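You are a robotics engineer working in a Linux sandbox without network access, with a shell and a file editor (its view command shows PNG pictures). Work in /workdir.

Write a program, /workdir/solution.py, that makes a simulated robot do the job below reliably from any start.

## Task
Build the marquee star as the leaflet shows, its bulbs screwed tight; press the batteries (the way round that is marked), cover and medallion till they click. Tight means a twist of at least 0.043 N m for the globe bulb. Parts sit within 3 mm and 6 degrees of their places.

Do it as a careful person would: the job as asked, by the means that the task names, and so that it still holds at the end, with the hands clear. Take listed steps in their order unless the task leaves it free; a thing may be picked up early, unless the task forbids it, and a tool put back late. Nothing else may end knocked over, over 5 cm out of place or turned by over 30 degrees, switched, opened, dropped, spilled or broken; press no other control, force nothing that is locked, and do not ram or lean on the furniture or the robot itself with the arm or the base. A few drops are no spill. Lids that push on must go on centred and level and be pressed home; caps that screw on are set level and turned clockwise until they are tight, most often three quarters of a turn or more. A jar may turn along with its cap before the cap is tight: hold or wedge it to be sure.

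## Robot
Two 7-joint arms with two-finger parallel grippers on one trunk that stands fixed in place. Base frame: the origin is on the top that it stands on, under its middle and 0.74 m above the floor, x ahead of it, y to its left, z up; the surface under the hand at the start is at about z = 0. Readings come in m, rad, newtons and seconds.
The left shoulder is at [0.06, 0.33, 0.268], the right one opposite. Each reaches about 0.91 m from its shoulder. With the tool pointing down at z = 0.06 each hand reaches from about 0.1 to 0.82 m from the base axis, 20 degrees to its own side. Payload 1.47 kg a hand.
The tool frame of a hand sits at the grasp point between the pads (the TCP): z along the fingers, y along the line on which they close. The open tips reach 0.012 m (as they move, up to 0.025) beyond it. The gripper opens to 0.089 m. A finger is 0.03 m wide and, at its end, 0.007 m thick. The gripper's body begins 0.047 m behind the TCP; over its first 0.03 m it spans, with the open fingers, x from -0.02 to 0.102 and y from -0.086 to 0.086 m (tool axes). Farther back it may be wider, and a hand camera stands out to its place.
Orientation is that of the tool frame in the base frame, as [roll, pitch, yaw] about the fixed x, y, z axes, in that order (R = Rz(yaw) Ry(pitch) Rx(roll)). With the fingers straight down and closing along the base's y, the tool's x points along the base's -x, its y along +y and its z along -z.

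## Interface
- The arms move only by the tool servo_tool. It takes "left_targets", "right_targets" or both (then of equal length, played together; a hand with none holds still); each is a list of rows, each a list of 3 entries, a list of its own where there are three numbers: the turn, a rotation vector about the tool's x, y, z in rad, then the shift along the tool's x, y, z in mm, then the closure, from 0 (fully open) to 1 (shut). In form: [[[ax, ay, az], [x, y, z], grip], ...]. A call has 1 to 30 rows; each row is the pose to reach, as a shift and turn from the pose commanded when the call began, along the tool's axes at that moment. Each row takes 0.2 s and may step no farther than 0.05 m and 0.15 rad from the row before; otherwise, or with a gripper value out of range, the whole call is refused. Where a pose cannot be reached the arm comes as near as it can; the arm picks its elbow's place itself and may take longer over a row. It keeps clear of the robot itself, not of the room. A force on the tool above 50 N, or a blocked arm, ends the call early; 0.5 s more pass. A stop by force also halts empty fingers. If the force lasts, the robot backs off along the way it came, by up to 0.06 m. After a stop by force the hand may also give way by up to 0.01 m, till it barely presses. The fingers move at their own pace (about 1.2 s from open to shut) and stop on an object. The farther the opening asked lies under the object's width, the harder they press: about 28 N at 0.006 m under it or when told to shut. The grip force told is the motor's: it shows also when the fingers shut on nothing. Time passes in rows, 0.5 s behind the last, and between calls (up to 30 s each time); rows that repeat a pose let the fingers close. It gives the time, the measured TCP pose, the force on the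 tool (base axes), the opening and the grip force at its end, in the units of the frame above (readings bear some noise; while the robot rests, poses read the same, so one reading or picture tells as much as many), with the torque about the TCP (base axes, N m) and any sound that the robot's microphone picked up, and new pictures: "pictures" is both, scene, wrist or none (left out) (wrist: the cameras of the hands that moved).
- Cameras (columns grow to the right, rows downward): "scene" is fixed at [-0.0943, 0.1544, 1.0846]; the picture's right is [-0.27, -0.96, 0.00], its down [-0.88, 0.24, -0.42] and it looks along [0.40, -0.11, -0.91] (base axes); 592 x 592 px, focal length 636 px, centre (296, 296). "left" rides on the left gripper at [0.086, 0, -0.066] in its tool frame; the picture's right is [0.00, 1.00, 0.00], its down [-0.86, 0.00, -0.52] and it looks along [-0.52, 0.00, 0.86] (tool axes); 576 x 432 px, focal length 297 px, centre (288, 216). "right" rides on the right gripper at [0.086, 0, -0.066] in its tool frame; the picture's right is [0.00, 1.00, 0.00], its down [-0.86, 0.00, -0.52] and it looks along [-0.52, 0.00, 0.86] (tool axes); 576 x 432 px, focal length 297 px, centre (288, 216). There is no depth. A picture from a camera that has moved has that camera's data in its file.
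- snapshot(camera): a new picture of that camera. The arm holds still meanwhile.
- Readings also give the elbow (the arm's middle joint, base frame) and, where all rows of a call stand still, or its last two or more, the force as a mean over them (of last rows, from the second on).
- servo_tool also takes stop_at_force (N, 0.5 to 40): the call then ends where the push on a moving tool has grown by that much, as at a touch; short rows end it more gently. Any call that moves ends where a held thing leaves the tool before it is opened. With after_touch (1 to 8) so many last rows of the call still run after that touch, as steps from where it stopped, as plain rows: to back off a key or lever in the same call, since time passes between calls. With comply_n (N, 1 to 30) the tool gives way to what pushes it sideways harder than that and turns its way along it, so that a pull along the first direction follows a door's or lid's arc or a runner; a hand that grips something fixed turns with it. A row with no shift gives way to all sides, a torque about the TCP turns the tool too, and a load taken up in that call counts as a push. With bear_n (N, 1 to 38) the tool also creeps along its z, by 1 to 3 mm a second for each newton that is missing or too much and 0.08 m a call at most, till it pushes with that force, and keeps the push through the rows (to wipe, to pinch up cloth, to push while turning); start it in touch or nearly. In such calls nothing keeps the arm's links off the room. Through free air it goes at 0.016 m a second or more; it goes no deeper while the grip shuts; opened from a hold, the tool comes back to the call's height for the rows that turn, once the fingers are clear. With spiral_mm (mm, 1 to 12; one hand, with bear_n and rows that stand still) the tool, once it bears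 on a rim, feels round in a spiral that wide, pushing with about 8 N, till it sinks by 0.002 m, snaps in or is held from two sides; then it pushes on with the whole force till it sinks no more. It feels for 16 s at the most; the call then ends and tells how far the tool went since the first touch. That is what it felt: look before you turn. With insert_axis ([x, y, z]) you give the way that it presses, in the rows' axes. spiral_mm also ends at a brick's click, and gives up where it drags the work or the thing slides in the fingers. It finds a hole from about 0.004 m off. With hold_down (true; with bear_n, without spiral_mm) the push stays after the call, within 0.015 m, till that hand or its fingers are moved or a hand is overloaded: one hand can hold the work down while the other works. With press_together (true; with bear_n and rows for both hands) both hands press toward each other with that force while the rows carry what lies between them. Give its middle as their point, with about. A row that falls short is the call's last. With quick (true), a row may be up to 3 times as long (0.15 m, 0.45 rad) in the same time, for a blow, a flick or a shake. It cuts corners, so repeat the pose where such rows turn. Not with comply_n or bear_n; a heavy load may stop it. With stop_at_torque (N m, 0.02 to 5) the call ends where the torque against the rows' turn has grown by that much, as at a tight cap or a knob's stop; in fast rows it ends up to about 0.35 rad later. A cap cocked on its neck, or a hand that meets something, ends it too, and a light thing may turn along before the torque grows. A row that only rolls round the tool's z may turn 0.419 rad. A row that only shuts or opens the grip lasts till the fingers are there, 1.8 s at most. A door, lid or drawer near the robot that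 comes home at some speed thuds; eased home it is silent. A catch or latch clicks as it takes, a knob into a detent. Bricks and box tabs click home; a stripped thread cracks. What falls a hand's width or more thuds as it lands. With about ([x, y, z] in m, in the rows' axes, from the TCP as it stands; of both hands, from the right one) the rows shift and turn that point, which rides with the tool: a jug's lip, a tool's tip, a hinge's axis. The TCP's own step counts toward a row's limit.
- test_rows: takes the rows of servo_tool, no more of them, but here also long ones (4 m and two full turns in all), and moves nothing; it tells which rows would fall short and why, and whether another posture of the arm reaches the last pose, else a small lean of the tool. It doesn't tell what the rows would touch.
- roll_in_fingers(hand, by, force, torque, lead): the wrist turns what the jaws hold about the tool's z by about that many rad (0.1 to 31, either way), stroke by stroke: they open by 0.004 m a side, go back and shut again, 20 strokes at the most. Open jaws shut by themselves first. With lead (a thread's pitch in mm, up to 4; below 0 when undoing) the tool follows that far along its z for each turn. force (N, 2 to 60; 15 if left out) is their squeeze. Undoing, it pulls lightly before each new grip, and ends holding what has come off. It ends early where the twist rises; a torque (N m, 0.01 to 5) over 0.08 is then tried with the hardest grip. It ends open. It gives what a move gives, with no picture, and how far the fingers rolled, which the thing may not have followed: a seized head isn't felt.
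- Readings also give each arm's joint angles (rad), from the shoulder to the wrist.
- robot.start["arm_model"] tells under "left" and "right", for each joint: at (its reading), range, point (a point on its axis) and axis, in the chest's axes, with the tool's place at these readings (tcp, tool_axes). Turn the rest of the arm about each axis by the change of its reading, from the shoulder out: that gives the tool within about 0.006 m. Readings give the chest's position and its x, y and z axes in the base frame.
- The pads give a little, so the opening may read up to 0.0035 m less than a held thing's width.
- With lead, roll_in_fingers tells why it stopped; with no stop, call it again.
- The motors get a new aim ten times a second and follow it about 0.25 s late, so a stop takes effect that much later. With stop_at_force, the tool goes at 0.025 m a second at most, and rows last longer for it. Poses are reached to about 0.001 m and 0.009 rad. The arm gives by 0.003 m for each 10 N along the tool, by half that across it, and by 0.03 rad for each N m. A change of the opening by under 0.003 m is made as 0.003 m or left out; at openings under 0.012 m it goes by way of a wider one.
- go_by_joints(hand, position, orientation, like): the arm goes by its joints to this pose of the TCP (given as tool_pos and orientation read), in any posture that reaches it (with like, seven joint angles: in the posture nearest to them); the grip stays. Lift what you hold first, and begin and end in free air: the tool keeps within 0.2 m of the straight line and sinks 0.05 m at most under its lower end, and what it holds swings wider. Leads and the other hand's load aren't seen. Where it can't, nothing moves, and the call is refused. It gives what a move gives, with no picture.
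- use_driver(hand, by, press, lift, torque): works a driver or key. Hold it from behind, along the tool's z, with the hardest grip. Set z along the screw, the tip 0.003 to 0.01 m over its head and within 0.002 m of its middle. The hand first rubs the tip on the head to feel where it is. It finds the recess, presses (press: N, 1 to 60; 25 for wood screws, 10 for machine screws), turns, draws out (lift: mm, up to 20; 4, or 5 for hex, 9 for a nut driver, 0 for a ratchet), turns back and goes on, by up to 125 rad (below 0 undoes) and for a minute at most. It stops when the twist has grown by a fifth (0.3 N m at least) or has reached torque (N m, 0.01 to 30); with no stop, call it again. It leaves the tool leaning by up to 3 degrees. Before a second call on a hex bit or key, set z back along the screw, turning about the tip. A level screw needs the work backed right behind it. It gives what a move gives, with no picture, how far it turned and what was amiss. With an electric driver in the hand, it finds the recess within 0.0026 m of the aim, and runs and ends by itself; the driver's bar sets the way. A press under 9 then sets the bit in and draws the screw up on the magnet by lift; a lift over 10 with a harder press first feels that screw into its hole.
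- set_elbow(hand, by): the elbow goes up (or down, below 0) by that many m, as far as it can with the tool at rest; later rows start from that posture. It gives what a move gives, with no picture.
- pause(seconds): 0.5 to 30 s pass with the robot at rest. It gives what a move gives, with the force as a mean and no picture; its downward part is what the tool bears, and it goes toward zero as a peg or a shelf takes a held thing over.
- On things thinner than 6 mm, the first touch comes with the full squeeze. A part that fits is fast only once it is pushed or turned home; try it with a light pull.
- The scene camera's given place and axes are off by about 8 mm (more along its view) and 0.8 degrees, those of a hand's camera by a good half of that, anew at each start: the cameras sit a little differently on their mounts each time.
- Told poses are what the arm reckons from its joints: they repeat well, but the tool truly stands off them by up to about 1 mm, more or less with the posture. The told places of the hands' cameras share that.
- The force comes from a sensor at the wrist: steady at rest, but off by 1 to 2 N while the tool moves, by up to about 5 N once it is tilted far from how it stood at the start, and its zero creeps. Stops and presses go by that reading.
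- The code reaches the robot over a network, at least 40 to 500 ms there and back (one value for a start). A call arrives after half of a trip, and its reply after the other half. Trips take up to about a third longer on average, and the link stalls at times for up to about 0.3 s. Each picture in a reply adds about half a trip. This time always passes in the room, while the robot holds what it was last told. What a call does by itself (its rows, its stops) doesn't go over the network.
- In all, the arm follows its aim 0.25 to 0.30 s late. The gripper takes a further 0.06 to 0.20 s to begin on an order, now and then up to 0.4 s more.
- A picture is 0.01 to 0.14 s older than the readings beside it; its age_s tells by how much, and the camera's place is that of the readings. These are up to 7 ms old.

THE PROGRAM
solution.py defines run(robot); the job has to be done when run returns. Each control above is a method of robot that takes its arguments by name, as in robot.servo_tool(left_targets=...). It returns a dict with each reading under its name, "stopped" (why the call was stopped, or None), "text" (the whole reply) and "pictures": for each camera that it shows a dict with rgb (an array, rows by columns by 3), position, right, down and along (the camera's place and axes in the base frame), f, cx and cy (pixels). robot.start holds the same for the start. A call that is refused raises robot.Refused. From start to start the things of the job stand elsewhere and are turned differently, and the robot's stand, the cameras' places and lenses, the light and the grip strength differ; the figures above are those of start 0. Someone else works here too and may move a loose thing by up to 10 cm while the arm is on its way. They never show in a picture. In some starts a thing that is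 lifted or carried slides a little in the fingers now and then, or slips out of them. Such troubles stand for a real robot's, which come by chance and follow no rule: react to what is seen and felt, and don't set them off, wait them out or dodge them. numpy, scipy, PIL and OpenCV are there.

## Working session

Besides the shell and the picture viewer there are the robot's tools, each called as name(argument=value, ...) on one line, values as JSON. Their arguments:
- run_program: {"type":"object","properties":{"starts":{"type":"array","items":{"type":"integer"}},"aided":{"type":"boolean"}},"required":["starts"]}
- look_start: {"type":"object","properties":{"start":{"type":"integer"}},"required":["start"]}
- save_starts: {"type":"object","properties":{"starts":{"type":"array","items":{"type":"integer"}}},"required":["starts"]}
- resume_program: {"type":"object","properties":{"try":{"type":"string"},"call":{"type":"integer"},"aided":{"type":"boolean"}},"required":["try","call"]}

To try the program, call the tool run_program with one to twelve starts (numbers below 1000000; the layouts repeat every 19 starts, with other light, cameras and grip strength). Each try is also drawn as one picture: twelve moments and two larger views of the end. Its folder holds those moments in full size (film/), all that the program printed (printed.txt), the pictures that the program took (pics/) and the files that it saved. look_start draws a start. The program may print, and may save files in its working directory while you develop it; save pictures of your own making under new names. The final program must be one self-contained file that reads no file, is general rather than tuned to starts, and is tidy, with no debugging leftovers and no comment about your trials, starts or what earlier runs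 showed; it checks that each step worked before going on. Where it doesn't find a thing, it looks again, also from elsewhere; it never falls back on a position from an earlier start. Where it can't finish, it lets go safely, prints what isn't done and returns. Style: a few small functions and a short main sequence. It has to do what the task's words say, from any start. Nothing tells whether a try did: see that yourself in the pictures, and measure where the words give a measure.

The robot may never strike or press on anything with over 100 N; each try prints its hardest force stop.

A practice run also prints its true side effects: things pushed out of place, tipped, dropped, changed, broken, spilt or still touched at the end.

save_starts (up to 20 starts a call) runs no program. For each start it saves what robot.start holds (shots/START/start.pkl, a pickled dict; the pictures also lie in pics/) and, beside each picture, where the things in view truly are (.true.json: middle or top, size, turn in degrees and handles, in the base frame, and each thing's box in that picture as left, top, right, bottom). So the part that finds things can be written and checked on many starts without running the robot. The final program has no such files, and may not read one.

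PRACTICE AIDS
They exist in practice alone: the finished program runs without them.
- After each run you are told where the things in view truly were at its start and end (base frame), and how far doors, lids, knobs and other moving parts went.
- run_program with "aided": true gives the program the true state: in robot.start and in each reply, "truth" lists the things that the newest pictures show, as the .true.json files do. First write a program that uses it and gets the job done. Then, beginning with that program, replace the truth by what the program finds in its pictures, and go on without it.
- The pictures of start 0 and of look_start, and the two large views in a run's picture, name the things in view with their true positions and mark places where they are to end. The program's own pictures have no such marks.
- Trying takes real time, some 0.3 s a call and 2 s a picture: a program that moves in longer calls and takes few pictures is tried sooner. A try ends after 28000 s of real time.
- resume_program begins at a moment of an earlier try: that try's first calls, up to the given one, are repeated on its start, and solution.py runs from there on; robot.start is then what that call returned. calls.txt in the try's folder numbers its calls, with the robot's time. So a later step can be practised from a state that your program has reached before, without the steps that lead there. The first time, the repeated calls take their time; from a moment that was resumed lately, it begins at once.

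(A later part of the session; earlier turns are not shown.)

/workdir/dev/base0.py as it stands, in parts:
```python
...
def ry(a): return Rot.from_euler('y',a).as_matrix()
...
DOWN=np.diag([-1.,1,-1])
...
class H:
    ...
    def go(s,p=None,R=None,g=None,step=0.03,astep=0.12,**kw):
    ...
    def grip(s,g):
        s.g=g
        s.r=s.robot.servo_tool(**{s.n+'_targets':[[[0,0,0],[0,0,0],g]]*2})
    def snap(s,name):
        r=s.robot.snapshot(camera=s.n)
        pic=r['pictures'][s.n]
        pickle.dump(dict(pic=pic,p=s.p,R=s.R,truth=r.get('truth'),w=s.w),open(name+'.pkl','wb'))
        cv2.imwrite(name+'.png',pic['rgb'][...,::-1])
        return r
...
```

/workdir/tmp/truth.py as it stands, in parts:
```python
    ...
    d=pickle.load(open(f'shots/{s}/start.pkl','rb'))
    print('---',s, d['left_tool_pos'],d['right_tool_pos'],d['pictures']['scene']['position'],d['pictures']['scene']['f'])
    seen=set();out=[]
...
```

View /workdir/tmp/m.png

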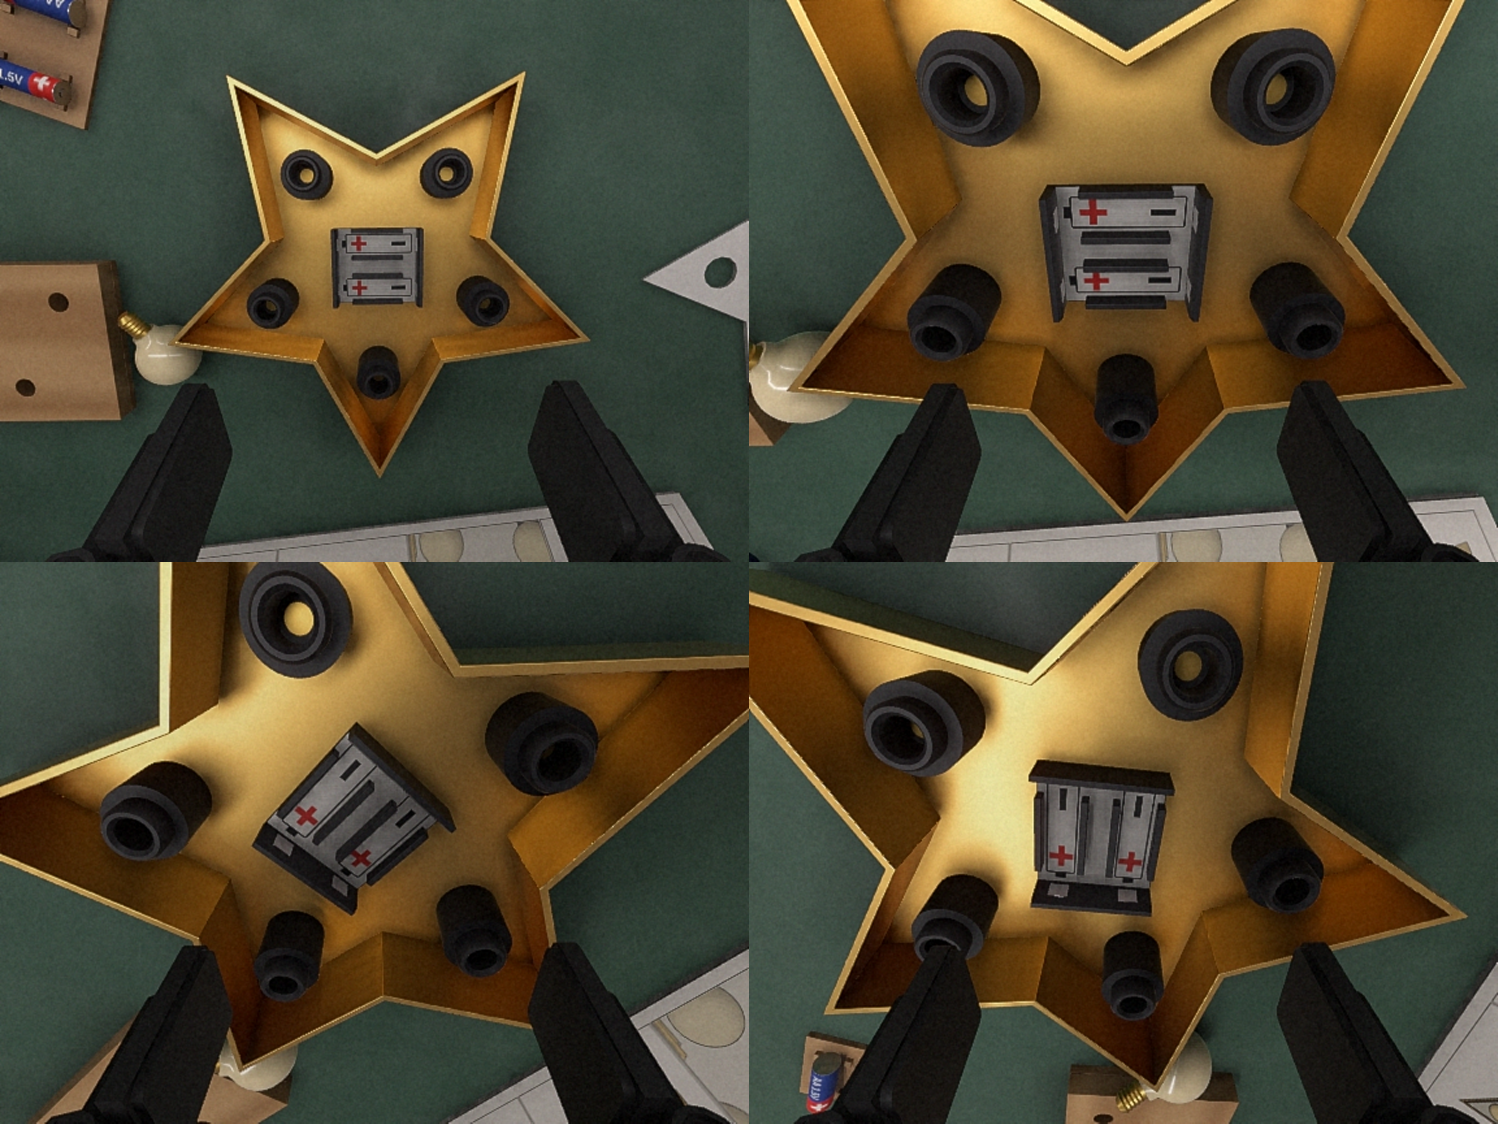

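View /workdir/tmp/m2.png

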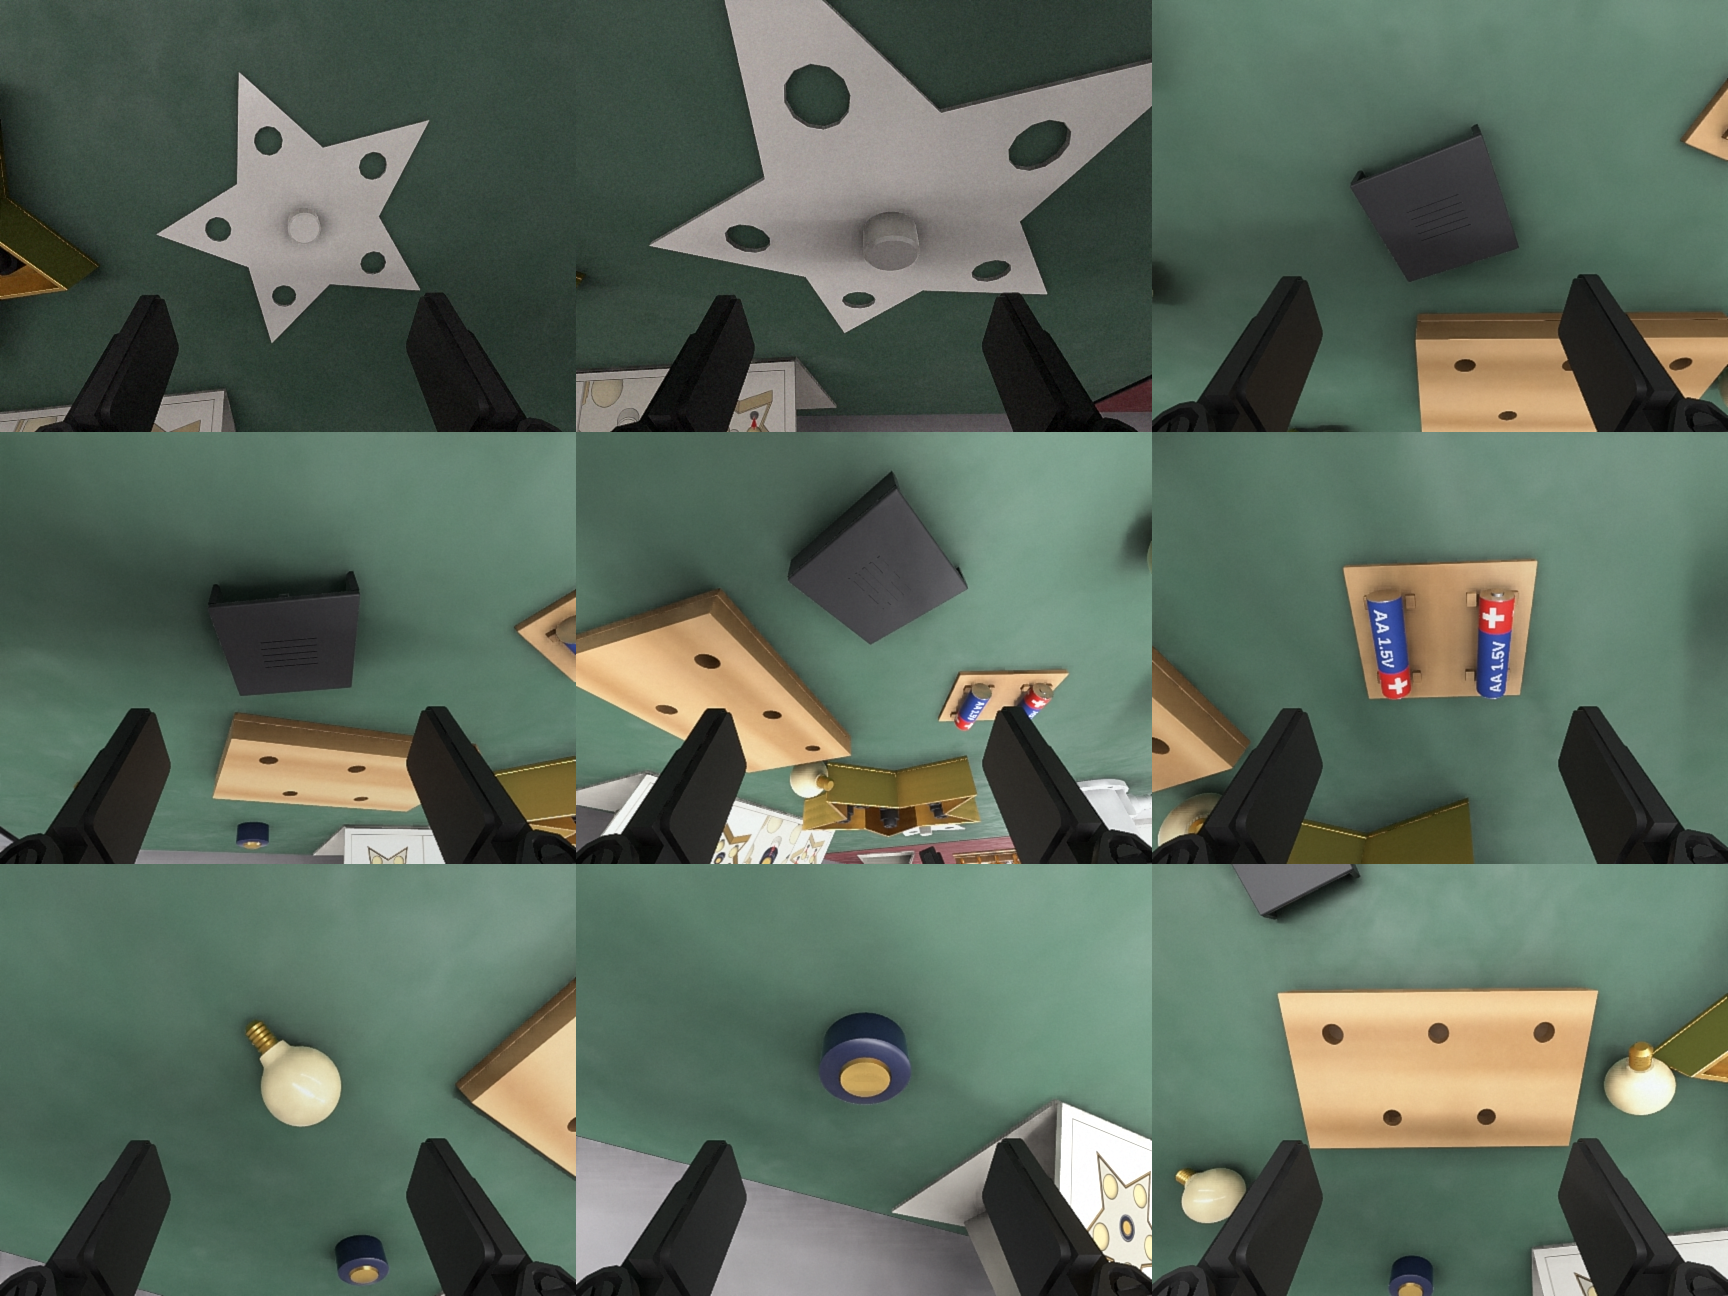

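```bash
cd /workdir; cat > dev/vis0.py <<'E'
import numpy as np, cv2, pickle
from scipy.spatial.transform import Rotation as Rot
from scipy.optimize import least_squares
from scipy.ndimage import map_coordinates, gaussian_filter1d
def rz(a): return Rot.from_euler('z',a).as_matrix()
class View:
    def __init__(s,pic,fix=np.zeros(6)):
        s.pic=pic; s.rgb=pic['rgb'].astype(np.float32); s.f=pic['f']; s.c=np.array([pic['cx'],pic['cy']]); s.k=0
        s.set(fix)
    def set(s,fix):
        A=np.array([s.pic['right'],s.pic['down'],s.pic['along']]).T
        u,_,v=np.linalg.svd(A);A=u@v
        s.pos=np.array(s.pic['position'])+A@fix[:3]; s.A=A@Rot.from_rotvec(fix[3:6]).as_matrix()
        if len(fix)>6: s.f=s.pic['f']*(1+fix[6]); s.k=fix[7]
    def proj(s,P):
        q=(P-s.pos)@s.A; x=q[...,:2]/q[...,2:]
        x=x*(1+s.k*(x**2).sum(-1,keepdims=True))
        return x*s.f+s.c-0.5
    def ray(s,px):
        x=(np.array(px,float)+0.5-s.c)/s.f
        return np.concatenate([x,np.ones_like(x[...,:1])],-1)@s.A.T
    def plane(s,px,z):
        d=s.ray(px); return s.pos+d*((z-s.pos[2])/d[...,2:])
def load(f,fix=np.zeros(6)):
    d=pickle.load(open(f,'rb')); v=View(d['pic'],fix); v.d=d; return v
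def poly(V,z,n=12,trim=0.08):
    V=np.array(V);W=np.roll(V,-1,0);t=np.linspace(trim,1-trim,n)[None,:,None]
    P=(V[:,None]*(1-t)+W[:,None]*t).reshape(-1,2);T=np.repeat(W-V,n,0);T=T/np.linalg.norm(T,axis=1,keepdims=True)
    return np.c_[P,np.full(len(P),z)],np.c_[T,np.zeros(len(T))]
def star(ro,ri):
    a=np.arange(10)*np.pi/5; r=np.where(np.arange(10)%2,ri,ro); return np.c_[r*np.cos(a),r*np.sin(a)]
def circ(c,r,z,n=24,sign=1):
    a=np.arange(n)*2*np.pi/n
    return np.c_[c[0]+r*np.cos(a),c[1]+r*np.sin(a),np.full(n,z)],sign*np.c_[-np.sin(a),np.cos(a),np.zeros(n)]
def cat(*m): return np.vstack([x[0] for x in m]),np.vstack([x[1] for x in m])
def place(m,x,y,a): return m[0]@rz(a).T+[x,y,0],m[1]@rz(a).T
def edges(v,m,reach,chan):
    P,T=m; p=v.proj(P); t=v.proj(P+T*1e-4)-p; t/=np.linalg.norm(t,axis=1,keepdims=True)
    n=np.c_[-t[:,1],t[:,0]]
    s=np.arange(-reach-2,reach+2.01,0.5)
    pr=0
    for o in (-1,0,1):
        q=p[:,None]+n[:,None]*s[None,:,None]+t[:,None]*o
        pr=pr+map_coordinates(chan,[q[...,1],q[...,0]],order=1,mode='nearest')/3
    g=-gaussian_filter1d(pr,1.2,axis=1,order=1)*2
    k=np.argmax(g[:,4:-4],1)+4;i=np.arange(len(k))
    a,b,c=g[i,k-1],g[i,k],g[i,k+1]
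    off=s[k]+0.5*np.clip(0.5*(a-c)/np.minimum(a-2*b+c,-1e-6),-1,1)
    h,w=chan.shape
    ok=(b>4)&(p[:,0]>3)&(p[:,0]<w-4)&(p[:,1]>3)&(p[:,1]<h-4)&(b>=a)&(b>=c)
    return p+n*off[:,None],n,ok
def draw(v,ms,sc=2,box=None):
    im=cv2.resize(v.pic['rgb'][...,::-1],None,fx=sc,fy=sc,interpolation=cv2.INTER_CUBIC)
    for m in ms:
        for p in v.proj(m[0]):
            if abs(p).max()<3000: cv2.circle(im,tuple(((p+0.5)*sc-0.5).round().astype(int)),1,(255,0,255),-1)
    if box: im=im[box[1]*sc:box[3]*sc,box[0]*sc:box[2]*sc]
    return im
E
cat > tmp/meas1.py <<'E'
import sys;sys.path.insert(0,'dev')
from vis0 import *
D='runs/002_start0/'
S=[load(D+f'shell{i}.pkl') for i in range(4)];F=[load(D+f'face{i}.pkl') for i in range(2)]
print(F[0].plane([[239,72],[429,120],[157,235],[323,147],[237,185],[268,140],[372,165],[218,229]],0.003))
def shell(x): return place(poly(star(x[3],x[4]),x[5]),*x[:3])
def face(x): return place(cat(poly(star(x[3],x[4]),x[5]),*[circ([x[6]*np.cos(a),x[6]*np.sin(a)],x[7],x[5],12,-1) for a in np.arange(5)*2*np.pi/5]),*x[:3])
x=np.r_[np.zeros(8), .332,.17,0,.135,.066,.042, .336,.477,np.radians(-85),.125,.061,.003,.071,.011]
for reach in (14,10,6,4,3,2,2):
    obs=[]
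    for v in S+F: v.set(x[:8])
    for v in S: obs.append((v,0)+edges(v,shell(x[8:14]),reach,v.rgb[...,0]))
    for v in F: obs.append((v,1)+edges(v,face(x[14:]),reach,v.rgb[...,0]))
    def res(x):
        r=[];M=[shell(x[8:14]),face(x[14:])]
        for v,k,q,n,ok in obs:
            v.set(x[:8]); r.append(((v.proj(M[k][0])-q)*n).sum(1)[ok])
        return np.r_[np.concatenate(r),(x[13]-.042)*1e4,x[:3]/0.005,x[3:6]/0.01,x[6]/(.01 if reach<4 else 1e-5),x[7]/(.01 if reach<4 else 1e-5)]
    s=least_squares(res,x,loss='cauchy',f_scale=reach/5,x_scale=0.001);x=s.x
    print(reach,np.median(abs(s.fun)),len(s.fun),np.round(x*1000,2))
np.save('tmp/x0.npy',x)
for v in S+F: v.set(x[:8])
cv2.imwrite('tmp/m.png',np.hstack([draw(S[2],[shell(x[8:14])],1),draw(F[1],[face(x[14:])],1)]))
E
python3 tmp/meas1.py
```

```text
[[0.2245881  0.42979765 0.003     ]
 [0.25758171 0.57293618 0.003     ]
 [0.35147783 0.35403748 0.003     ]
 [0.27783057 0.49297535 0.003     ]
 [0.30806991 0.42436535 0.003     ]
 [0.27261541 0.45010398 0.003     ]
 [0.29172409 0.53244376 0.003     ]
 [0.34593832 0.40645158 0.003     ]]
14 0.19564510377499045 741 [-6.3000e-01 -4.5300e+00 -7.0000e-02  2.2800e+00 -1.9300e+00  8.3500e+00
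  0.0000e+00  0.0000e+00  3.3245e+02  1.7033e+02 -4.1000e-01  1.3471e+02
  6.7780e+01  4.2010e+01  3.3457e+02  4.7698e+02 -1.4921e+03  1.2529e+02
  6.3080e+01  2.3500e+00  7.2140e+01  1.0560e+01]
10 0.1348761195749534 735 [-6.30000e-01 -4.67000e+00 -1.50000e-01  1.66000e+00 -1.79000e+00
  8.91000e+00  0.00000e+00  0.00000e+00  3.32480e+02  1.70420e+02
 -6.50000e-01  1.34720e+02  6.78100e+01  4.20000e+01  3.34630e+02
  4.77000e+02 -1.49263e+03  1.25380e+02  6.31500e+01  2.28000e+00
  7.22500e+01  1.10700e+01]
6 0.12508288280463176 728 [-6.30000e-01 -4.68000e+00 -1.40000e-01  1.66000e+00 -1.72000e+00
  9.22000e+00  0.00000e+00 -0.00000e+00  3.32490e+02  1.70430e+02
 -8.60000e-01  1.34750e+02  6.78100e+01  4.20000e+01  3.34630e+02
  4.77020e+02 -1.49292e+03  1.25380e+02  6.31500e+01  2.26000e+00
  7.22600e+01  1.10700e+01]
4 0.12260147026770225 729 [-6.20000e-01 -4.67000e+00 -1.10000e-01  1.66000e+00 -1.74000e+00
  9.46000e+00  0.00000e+00  0.00000e+00  3.32490e+02  1.70430e+02
 -1.02000e+00  1.34730e+02  6.77900e+01  4.20100e+01  3.34650e+02
  4.77020e+02 -1.49318e+03  1.25380e+02  6.31400e+01  2.26000e+00
  7.22500e+01  1.10700e+01]
3 0.11447572559981392 728 [-6.00000e-01 -4.66000e+00 -5.00000e-02  1.39000e+00 -1.74000e+00
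  9.60000e+00  2.39000e+00  4.70000e-01  3.32550e+02  1.70450e+02
 -1.07000e+00  1.34320e+02  6.76300e+01  4.19900e+01  3.34720e+02
  4.77020e+02 -1.49338e+03  1.25090e+02  6.30300e+01  2.21000e+00
  7.20900e+01  1.10400e+01]
2 0.10305887457005733 721 [-5.80000e-01 -4.65000e+00 -3.00000e-02  1.37000e+00 -1.79000e+00
  9.82000e+00  2.83000e+00  4.80000e-01  3.32570e+02  1.70460e+02
 -1.20000e+00  1.34250e+02  6.75900e+01  4.20000e+01  3.34750e+02
  4.77030e+02 -1.49366e+03  1.25030e+02  6.30000e+01  2.21000e+00
  7.20400e+01  1.10100e+01]
2 0.1038539111612922 721 [-5.80000e-01 -4.65000e+00 -3.00000e-02  1.37000e+00 -1.79000e+00
  9.83000e+00  2.85000e+00  5.00000e-01  3.32570e+02  1.70460e+02
 -1.21000e+00  1.34240e+02  6.75900e+01  4.20000e+01  3.34750e+02
  4.77030e+02 -1.49367e+03  1.25030e+02  6.30000e+01  2.21000e+00
  7.20400e+01  1.10100e+01]
```

```bash
cd /workdir; cat > tmp/meas2.py <<'E'
import sys;sys.path.insert(0,'dev')
from vis0 import *
np.set_printoptions(precision=2,suppress=True,linewidth=150)
D='runs/002_start0/'
x=np.load('tmp/x0.npy')
S=[load(D+f'shell{i}.pkl',x[:8]) for i in range(4)]
out=[]
for v in S[1:]:
    c=v.proj(np.array([x[8],x[9],0.01])).round().astype(int)
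    im=v.pic['rgb'][c[1]-80:c[1]+80,c[0]-80:c[0]+80,::-1]
    im=(255*(im/255.)**0.6).astype(np.uint8)
    out.append(cv2.resize(im,None,fx=4,fy=4,interpolation=cv2.INTER_CUBIC)); print(c-80)
cv2.imwrite('tmp/m.png',np.hstack(out))
E
python3 tmp/meas2.py
```

```text
[209 113]
[192 120]
[188 132]
```

View /workdir/tmp/m.png

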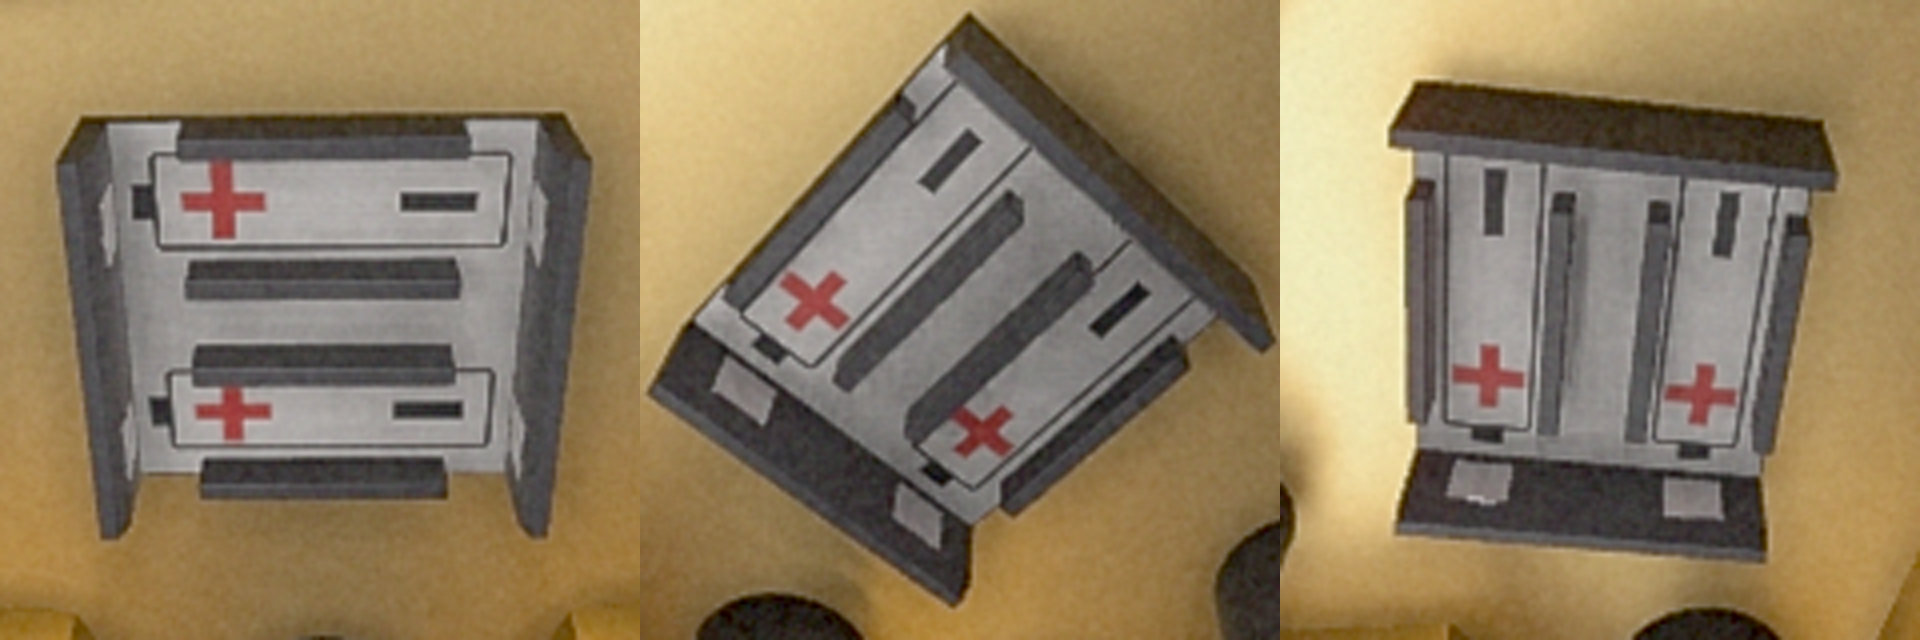

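```bash
cd /workdir; cat >> dev/vis0.py <<'E'
def tri(obs):
    A=0;b=0
    for v,p in obs:
        d=v.ray(p);d/=np.linalg.norm(d);M=np.eye(3)-np.outer(d,d);A=A+M;b=b+M@v.pos
    return np.linalg.solve(A,b)
E
cat > tmp/meas3.py <<'E'
import sys;sys.path.insert(0,'dev')
from vis0 import *
np.set_printoptions(precision=1,suppress=True,linewidth=150)
D='runs/002_start0/'
x=np.load('tmp/x0.npy')
S=[load(D+f'shell{i}.pkl',x[:8]) for i in range(4)]
O=[(209,113),(192,120),(188,132)]
def T(name,*pts):
    obs=[]
    for X,Y in pts:
        k=X//640; obs.append((S[k+1],(np.array([X%640,Y])+.5)/4-.5+O[k]))
    print(name,(tri(obs)-[x[8],x[9],0])*1000)
T('plus1',(223,201),(813,301),(1489,377))
T('plus2',(233,411),(984,431),(1700,395))
T('minus1',(438,202),(950,161),(1495,203))
T('wall top outer + near',(56,161),(648,393),(1396,532))
T('wall top outer + far',(101,539),(955,607),(1767,562))
T('wall top outer - far',(546,537),(1276,336),(1837,175))
T('wall top outer - near',(592,159),(946,44),(1389,129))
T('wall top inner + far',(117,539),(966,593),(1767,549))
T('wall bottom outer - near',(568,114),(968,13),(1415,83))
T('rib2 top + far',(188,298),(847,391),(1559,437))
T('rib2 top - far',(459,297),(1024,219),(1576,211))
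T('rib2 top - near',(459,279),(1010,205),(1557,210))
T('rib4 top + far',(201,497),(1014,517),(1774,454))
T('rib3 top + far',(192,385),(915,443),(1646,443))
T('contact',(109,240),(744,392),(1480,482))
# sockets
def sock(p,z,r,sign=1): return place(cat(*[circ([p*np.cos(a),p*np.sin(a)],r,z,24,sign) for a in np.arange(5)*2*np.pi/5]),*x[8:11])
out=[]
for v,k in [(S[1],2),(S[1],0),(S[3],3),(S[3],1),(S[2],4)]:
    a=k*2*np.pi/5
    c=v.proj(np.array([x[8]+.072*np.cos(a),x[9]+.072*np.sin(a),0.025])).round().astype(int)
    v.pic=dict(v.pic,rgb=(255*(v.rgb/255.)**0.45).astype(np.uint8))
    im=draw(v,[sock(.072,.036,.0102),sock(.072,.036,.0065),sock(.072,.028,.015),sock(.072,.003,.015)],3)
    im=cv2.copyMakeBorder(im,200,200,200,200,0)
    out.append(im[c[1]*3+20:c[1]*3+380,c[0]*3+20:c[0]*3+380])
cv2.imwrite('tmp/m.png',np.hstack(out))
E
python3 tmp/meas3.py
```

```text
plus1 [-15.1 -12.3   6.7]
plus2 [ 14.7 -12.    7. ]
minus1 [-14.9  14.3   6.7]
wall top outer + near [-25.2 -28.9  21.2]
wall top outer + far [ 25.4 -29.   21.3]
wall top outer - far [25.  28.9 21.6]
wall top outer - near [-25.8  28.7  21.4]
wall top inner + far [ 25.2 -26.7  21.1]
wall bottom outer - near [-25.3  29.1   6. ]
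rib2 top + far [ -4.8 -16.8  12.7]
rib2 top - far [-4.5 16.7 12. ]
rib2 top - near [-6.8 16.7 11.8]
rib4 top + far [ 25.1 -16.8  12.7]
rib3 top + far [  7.3 -16.9  12.6]
contact [-14.6 -24.6  15.2]
```

View /workdir/tmp/m.png

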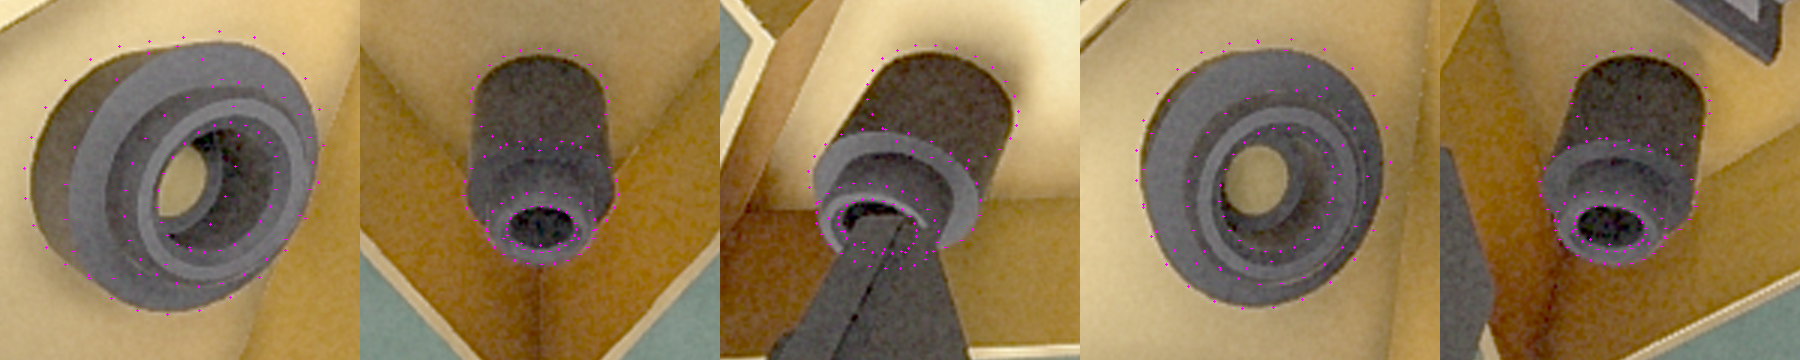

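```bash
cd /workdir; grep " t " runs/002_start0/printed.txt | sed -E 's/F \[.*w 0.0887 0.[01]//; s/STOP.*//' | cut -c1-150; python3 - <<'E'
import pickle,numpy as np
np.set_printoptions(precision=4,suppress=True)
from scipy.spatial.transform import Rotation as Rot
for s in (0,1):
  d=pickle.load(open(f'shots/{s}/start.pkl','rb'))
  for h in ('left','right'):
    m=d['arm_model'][h]
    pts=np.array(m['point']);ax=np.array(m['axis']);tcp=np.array(m['tcp']);A=np.array(m['tool_axes'])
    for i in range(7):
        R=Rot.from_rotvec(-m['at'][i]*ax[i]).as_matrix();o=pts[i].copy()
        pts[i+1:]=(pts[i+1:]-o)@R.T+o;ax[i+1:]=ax[i+1:]@R.T;tcp=(tcp-o)@R.T+o;A=A@R.T
    if s==0:print(h,np.c_[pts,ax],tcp,A,sep='\n')
E
```

```text
leaf_all t 1.6 p [0.5081, 0.1894, 0.2524] o [-3.14, 0.457, -3.025]  q [1.121, -0.353, -0.7, 2.372, -0.688, 0.744, -2.173] 
leaf0 t 4.0 p [0.6182, 0.3034, 0.2518] o [3.138, 0.358, -3.018]  q [1.159, 0.105, -1.117, 2.039, 0.04, 0.705, -2.983] 
leaf1 t 6.7 p [0.6301, 0.2041, 0.2525] o [3.138, 0.361, -3.023]  q [1.22, 0.253, -1.037, 1.922, 0.134, 0.752, -2.871] 
leaf2 t 8.8 p [0.6422, 0.1052, 0.2513] o [-3.137, 0.358, -3.018]  q [1.218, 0.44, -0.946, 1.716, 0.251, 0.843, -2.779] 
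leaf3 t 11.5 p [0.59, 0.0986, 0.1683] o [3.14, 0.361, -3.028]  q [1.375, 0.405, -0.974, 2.03, 0.234, 0.581, -2.714] 
leaf4 t 13.4 p [0.5767, 0.1974, 0.1662] o [-3.138, 0.361, -3.021]  q [1.395, 0.216, -1.124, 2.241, 0.106, 0.475, -2.796] 
leaf5 t 15.3 p [0.5649, 0.2977, 0.1669] o [3.141, 0.356, -3.023]  q [1.34, 0.014, -1.264, 2.353, -0.129, 0.438, -2.836] 
shell0 t 20.0 p [0.3546, 0.1699, 0.174] o [-3.138, -0.342, 3.138]  q [1.475, -0.26, -1.018, 2.321, -0.058, 1.264, -2.613] 
shell1 t 22.0 p [0.3542, 0.1702, 0.0821] o [3.14, -0.001, -3.137]  q [1.342, -0.269, -0.888, 2.7, -0.351, 0.646, -2.381] 
shell2 t 24.6 p [0.3511, 0.1637, 0.0833] o [-3.141, 0.002, 2.338]  q [1.557, -0.365, -1.096, 2.688, -0.52, 0.691, -3.042] 
shell3 t 27.3 p [0.3445, 0.1601, 0.0829] o [3.138, -0.005, 1.688]  q [2.162, -2.011, -1.269, 2.583, -1.573, 2.103, -3.061] 
face0 t 32.0 p [0.3286, 0.4653, 0.1563] o [3.141, -0.244, -3.138]  q [1.323, -1.674, -1.11, 2.388, -1.129, 2.154, -2.459] 
face1 t 34.1 p [0.3272, 0.4658, 0.0627] o [3.138, 0.255, 3.14]  q [0.618, -1.784, -1.515, 2.896, -1.663, 1.553, -2.786] 
cover0 t 37.1 p [0.2624, -0.1863, 0.0635] o [-3.138, -0.002, 3.142]  q [1.091, -0.506, -0.6, 2.99, -0.482, 0.639, -2.194] 
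cover1 t 39.9 p [0.2489, -0.1879, 0.065] o [3.126, 0.26, -2.862]  q [1.323, -1.044, -1.059, 3.156, -1.346, 0.913, -1.927] 
cover2 t 44.2 p [0.2633, -0.1738, 0.0884] o [3.103, 0.326, -1.897]  q [1.435, -1.876, -1.459, 3.032, -1.48, 1.559, -3.07] 
bat0 t 46.7 p [0.1993, -0.022, 0.0618] o [-3.133, -0.007, -1.946]  q [2.644, -1.393, -1.456, 2.581, -1.379, 1.492, -2.251] 
bulb0 t 51.6 p [0.4849, -0.2853, 0.0831] o [3.14, 0.002, -2.541]  q [1.869, -1.539, -1.412, 2.264, -1.443, 1.67, -2.742] 
medal0 t 55.2 p [0.5972, -0.1333, 0.0752] o [-3.14, 0.257, -2.543]  q [2.314, -1.56, -1.504, 1.95, -1.669, 1.408, -2.609] 
holder0 t 58.0 p [0.3797, -0.1048, 0.1264] o [-3.14, -0.141, 3.136]  q [2.316, -1.452, -1.328, 2.253, -1.183, 1.696, -1.663] 
left
[[ 0.06    0.33    0.      0.      0.     -1.    ]
 [ 0.06    0.33    0.     -0.      1.      0.    ]
 [ 0.06    0.33    0.293   0.      0.     -1.    ]
 [ 0.1125  0.33    0.293  -0.0001  1.      0.    ]
 [ 0.035   0.3299  0.6355  0.0001  0.0001 -1.    ]
 [ 0.035   0.3299  0.6355 -0.0001  1.      0.0001]
 [-0.0411  0.3299  0.7325  0.      0.0002 -1.    ]]
[-0.0411  0.3298  0.8823]
[[-1.     -0.     -0.    ]
 [ 0.     -1.     -0.0002]
 [-0.     -0.0002  1.    ]]
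right
[[ 0.06   -0.33    0.      0.      0.      1.    ]
 [ 0.06   -0.33    0.     -0.      1.      0.    ]
 [ 0.0601 -0.33    0.293   0.      0.0001  1.    ]
 [ 0.1125 -0.3301  0.293  -0.0001  1.     -0.    ]
 [ 0.0351 -0.33    0.6354  0.0002 -0.0001  1.    ]
 [ 0.0351 -0.33    0.6354 -0.0001  1.      0.    ]
 [-0.0409 -0.33    0.7325  0.0001 -0.      1.    ]]
[-0.0409 -0.33    0.8823]
[[-1.     -0.0001  0.0001]
 [ 0.0001 -1.     -0.    ]
 [ 0.0001 -0.      1.    ]]
```

look_start(start=3)

```text
time: 0.0
left_tool_pos: [0.4054, 0.223, 0.2903]
left_orientation: [3.141, 0.0, -3.142]
left_wrist_force: [0.0, 0.0, 0.0]
left_wrist_torque: [0.0, 0.0, 0.0]
left_gripper_width: 0.0888
left_grip_force: 0.1
left_joint angles: [1.054, -0.503, -0.613, 2.241, -0.29, 1.335, -2.569]
left_elbow: [0.035, 0.4351, 0.545]
right_tool_pos: [0.4386, -0.1483, 0.2594]
right_orientation: [3.141, 0.0, -3.141]
right_wrist_force: [0.0, 0.0, 0.0]
right_wrist_torque: [0.0, 0.0, 0.0]
right_gripper_width: 0.0888
right_grip_force: 0.1
right_joint angles: [1.185, -0.243, -0.677, 2.147, -0.162, 1.19, -2.559]
right_elbow: [0.0789, -0.371, 0.562]
chest position: [0.0002, 0.0001, 0.2681]
chest axes: [[1.0, 0.0, 0.0], [0.0, 1.0, 0.0], [0.0, 0.0, 1.0]]
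pictures: runs/003_start3/pics/000_scene.png, runs/003_start3/pics/000_right.png, runs/003_start3/pics/000_left.png
```

View /workdir/runs/002_start0/film.png

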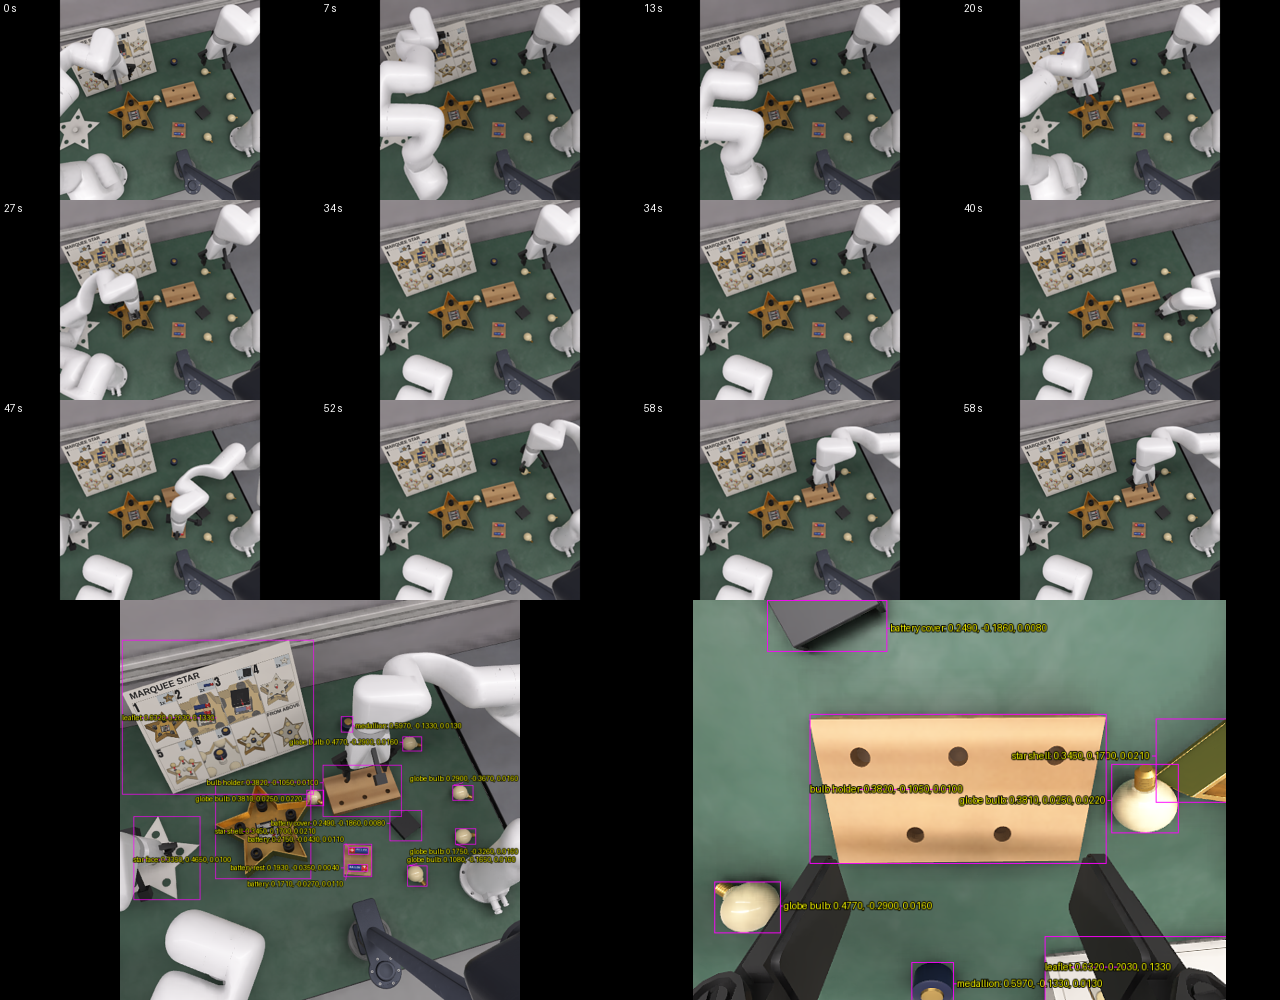

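```bash
cd /workdir; cat > dev/kin0.py <<'E'
import numpy as np
from scipy.spatial.transform import Rotation as Rot
def wrap(a): return (a+np.pi)%(2*np.pi)-np.pi
def spin(axis, angle):
    K=np.cross(np.eye(3),axis); a=np.asarray(angle)[...,None,None]
    return np.eye(3)+np.sin(a)*K+(1-np.cos(a))*(K@K)
class Chain:
    def __init__(s,model,chest):
        s.at=np.array(model['at']);s.lim=np.array(model['range'])
        s.pt=np.array(model['point'])+chest; ax=np.array(model['axis']); s.ax=ax/np.linalg.norm(ax,axis=1,keepdims=True)
        s.tcp=np.array(model['tcp'])+chest; s.R=Rot.from_matrix(np.array(model['tool_axes']).T).as_matrix()
        s.sign=s.ax[0,2]
    def fk(s,q):
        q=np.atleast_2d(q);n=len(q);R=np.tile(np.eye(3),(n,1,1));t=np.zeros((n,3));P=[];A=[]
        for i in range(7):
            P.append(R@s.pt[i]+t);A.append(R@s.ax[i])
            R=R@spin(s.ax[i],q[:,i]-s.at[i]);t=P[-1]-R@s.pt[i]
        return R@s.tcp+t,R@s.R,np.stack(P,1),np.stack(A,1)
    def ik(s,p,R,seed,n=40,margin=0.08):
        q=np.atleast_2d(seed).copy()
        for k in range(n):
            t,M,P,A=s.fk(q)
            e=np.concatenate([p-t,0.3*np.cross(M[...,2],R[...,2])],-1)
            J=np.concatenate([np.cross(A,t[:,None]-P),0.3*np.cross(M[:,None,:,2],np.cross(A,M[:,None,:,2]))],-1)[:,:6]
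            d=(J@np.linalg.solve(J.transpose(0,2,1)@J+np.eye(6)*(1e-3 if k<n/2 else 1e-5),e[...,None]))[...,0]
            q[:,:6]+=d*np.minimum(1,0.4/(abs(d).max(1,keepdims=True)+1e-9))
            q=np.clip(q,s.lim[:,0]+margin,s.lim[:,1]-margin)
        t,M,P,A=s.fk(q)
        a=np.arctan2((np.cross(M[...,0],R[...,0])*A[:,6]).sum(-1),(M[...,0]*R[...,0]).sum(-1))
        q[:,6]=wrap(q[:,6]+a)
        return q,(np.linalg.norm(e,axis=1)<1e-3)&(abs(q[:,6])<s.lim[6,1]-margin)
    def seed(s,p,sw=0):
        d=p-s.pt[0]; return np.array([s.sign*np.arctan2(d[1],d[0])-sw*-1,-0.1,-sw,2.2,0,0.9,0])
E
cat > dev/exp0.py <<'E'
import sys; sys.path.insert(0,'/workdir/dev')
from base0 import *
from kin0 import *
np.set_printoptions(precision=4,suppress=True,linewidth=200)
import pickle
def tip(w): return 0.012+np.sqrt(0.055**2-(0.035465-(0.0887-w)/2)**2)-0.04204
def G(w): return float(np.clip(1-w/0.0887,0,1))
class A(H):
    def __init__(s,robot,name):
        super().__init__(robot,name)
        st=pickle.load(open('/workdir/shots/0/start.pkl','rb'))
        s.ch=Chain(st['arm_model'][name],np.array([0,0,0.268]))
    def show(s,tag=''):
        r=s.r;n=s.n
        print(tag,'t',r['time'],'p',r[n+'_tool_pos'],'F',r[n+'_wrist_force'],'T',r[n+'_wrist_torque'],'w',r[n+'_gripper_width'],r[n+'_grip_force'],'STOP',r['stopped'],[l for l in r['text'].split('\n') if not l.startswith(('left_','right_','time','chest','left joints','right joints'))],{k:v for k,v in r.items() if not k.startswith(('left_','right_','time','chest','text','truth','pictures','stopped','arm_model'))})
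    def fly(s,p,R):
        p=np.array(p,float)
        for sw in (0.3,0.8,-0.4,1.3):
            q,ok=s.ch.ik(p,R,s.ch.seed(p,sw))
            if ok[0]: break
        else: print('no ik',p)
        s.r=s.robot.go_by_joints(hand=s.n,position=list(p),orientation=list(Rot.from_matrix(R).as_euler('xyz')),like=list(q[0]))
        s.show('fly'); print('  q',q[0],s.r[s.n+'_joint angles'])
    def rows(s,rows,**kw):
        s.r=s.robot.servo_tool(**{s.n+'_targets':rows},**kw)
    def up(s,z): s.go(s.p*[1,1,0]+[0,0,z])
    def touch(s,d,f=3,**kw): s.go(s.p+[0,0,-d],step=0.002,stop_at_force=f,**kw); s.show('touch')
    def press(s,f,n=10,**kw): s.rows([[[0,0,0],[0,0,0],s.g]]*n,bear_n=f,**kw); s.show('press')
    def truth(s,r,*names): print([ (t['name'],t['centre'],t['yaw'],t['tilt']) for t in r.get('truth',[]) if any(n in t['name'] for n in names)])
def down(yaw,tilt=0): return rz(yaw)@ry(-tilt)@DOWN
E
cat > solution.py <<'E'
exec(open('/workdir/dev/exp0.py').read())
def run(robot):
    L=A(robot,'left'); R=A(robot,'right')
    R.fly([0.2,-0.45,0.45],down(-0.5))
    L.fly([0.3,0.35,0.1],down(0))
    L.fly([0.2,0.08,0.1],down(-1.0))
    for w in (0.0887,0.058,0.04,0.014,0):
        L.grip(G(w)); L.show('grip %.3f'%w); L.snap('fing%d'%(w*1000))
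        L.up(tip(w)+0.008);L.touch(0.015,2); L.up(0.1)
    C=np.array([0.3325,0.1704,0])
    for k,(b,yaw,slot) in enumerate([((0.171,-0.027),-110,-0.015),((0.215,-0.043),70,0.015)]):
        L.grip(G(0.028))
        g=np.radians(-110)
        L.fly([*b,0.1],down(g))
        L.up(0.011+tip(0.014)-0.002); L.show('at'); L.snap('b%d_pre'%k)
        L.grip(G(0.006)); L.show('gripped')
        L.up(0.1); L.show('lifted'); L.snap('b%d_held'%k)
        L.fly(C+[slot,0,0.1],down(np.radians(-90 if k==0 else 90)))
        L.up(0.055); L.snap('b%d_over'%k)
        L.touch(0.025,3); L.snap('b%d_touch'%k)
        if k==0:
            L.press(10);L.press(20)
            L.grip(G(0.021)); L.show('open')
        else:
            L.grip(G(0.021)); L.show('open'); L.up(0.06); L.snap('b1_rel'); L.grip(1); L.touch(0.025,3); L.press(10); L.press(20)
        L.up(0.1); L.truth(L.snap('b%d_done'%k),'battery','shell')
E
```

```text
(no output)
```

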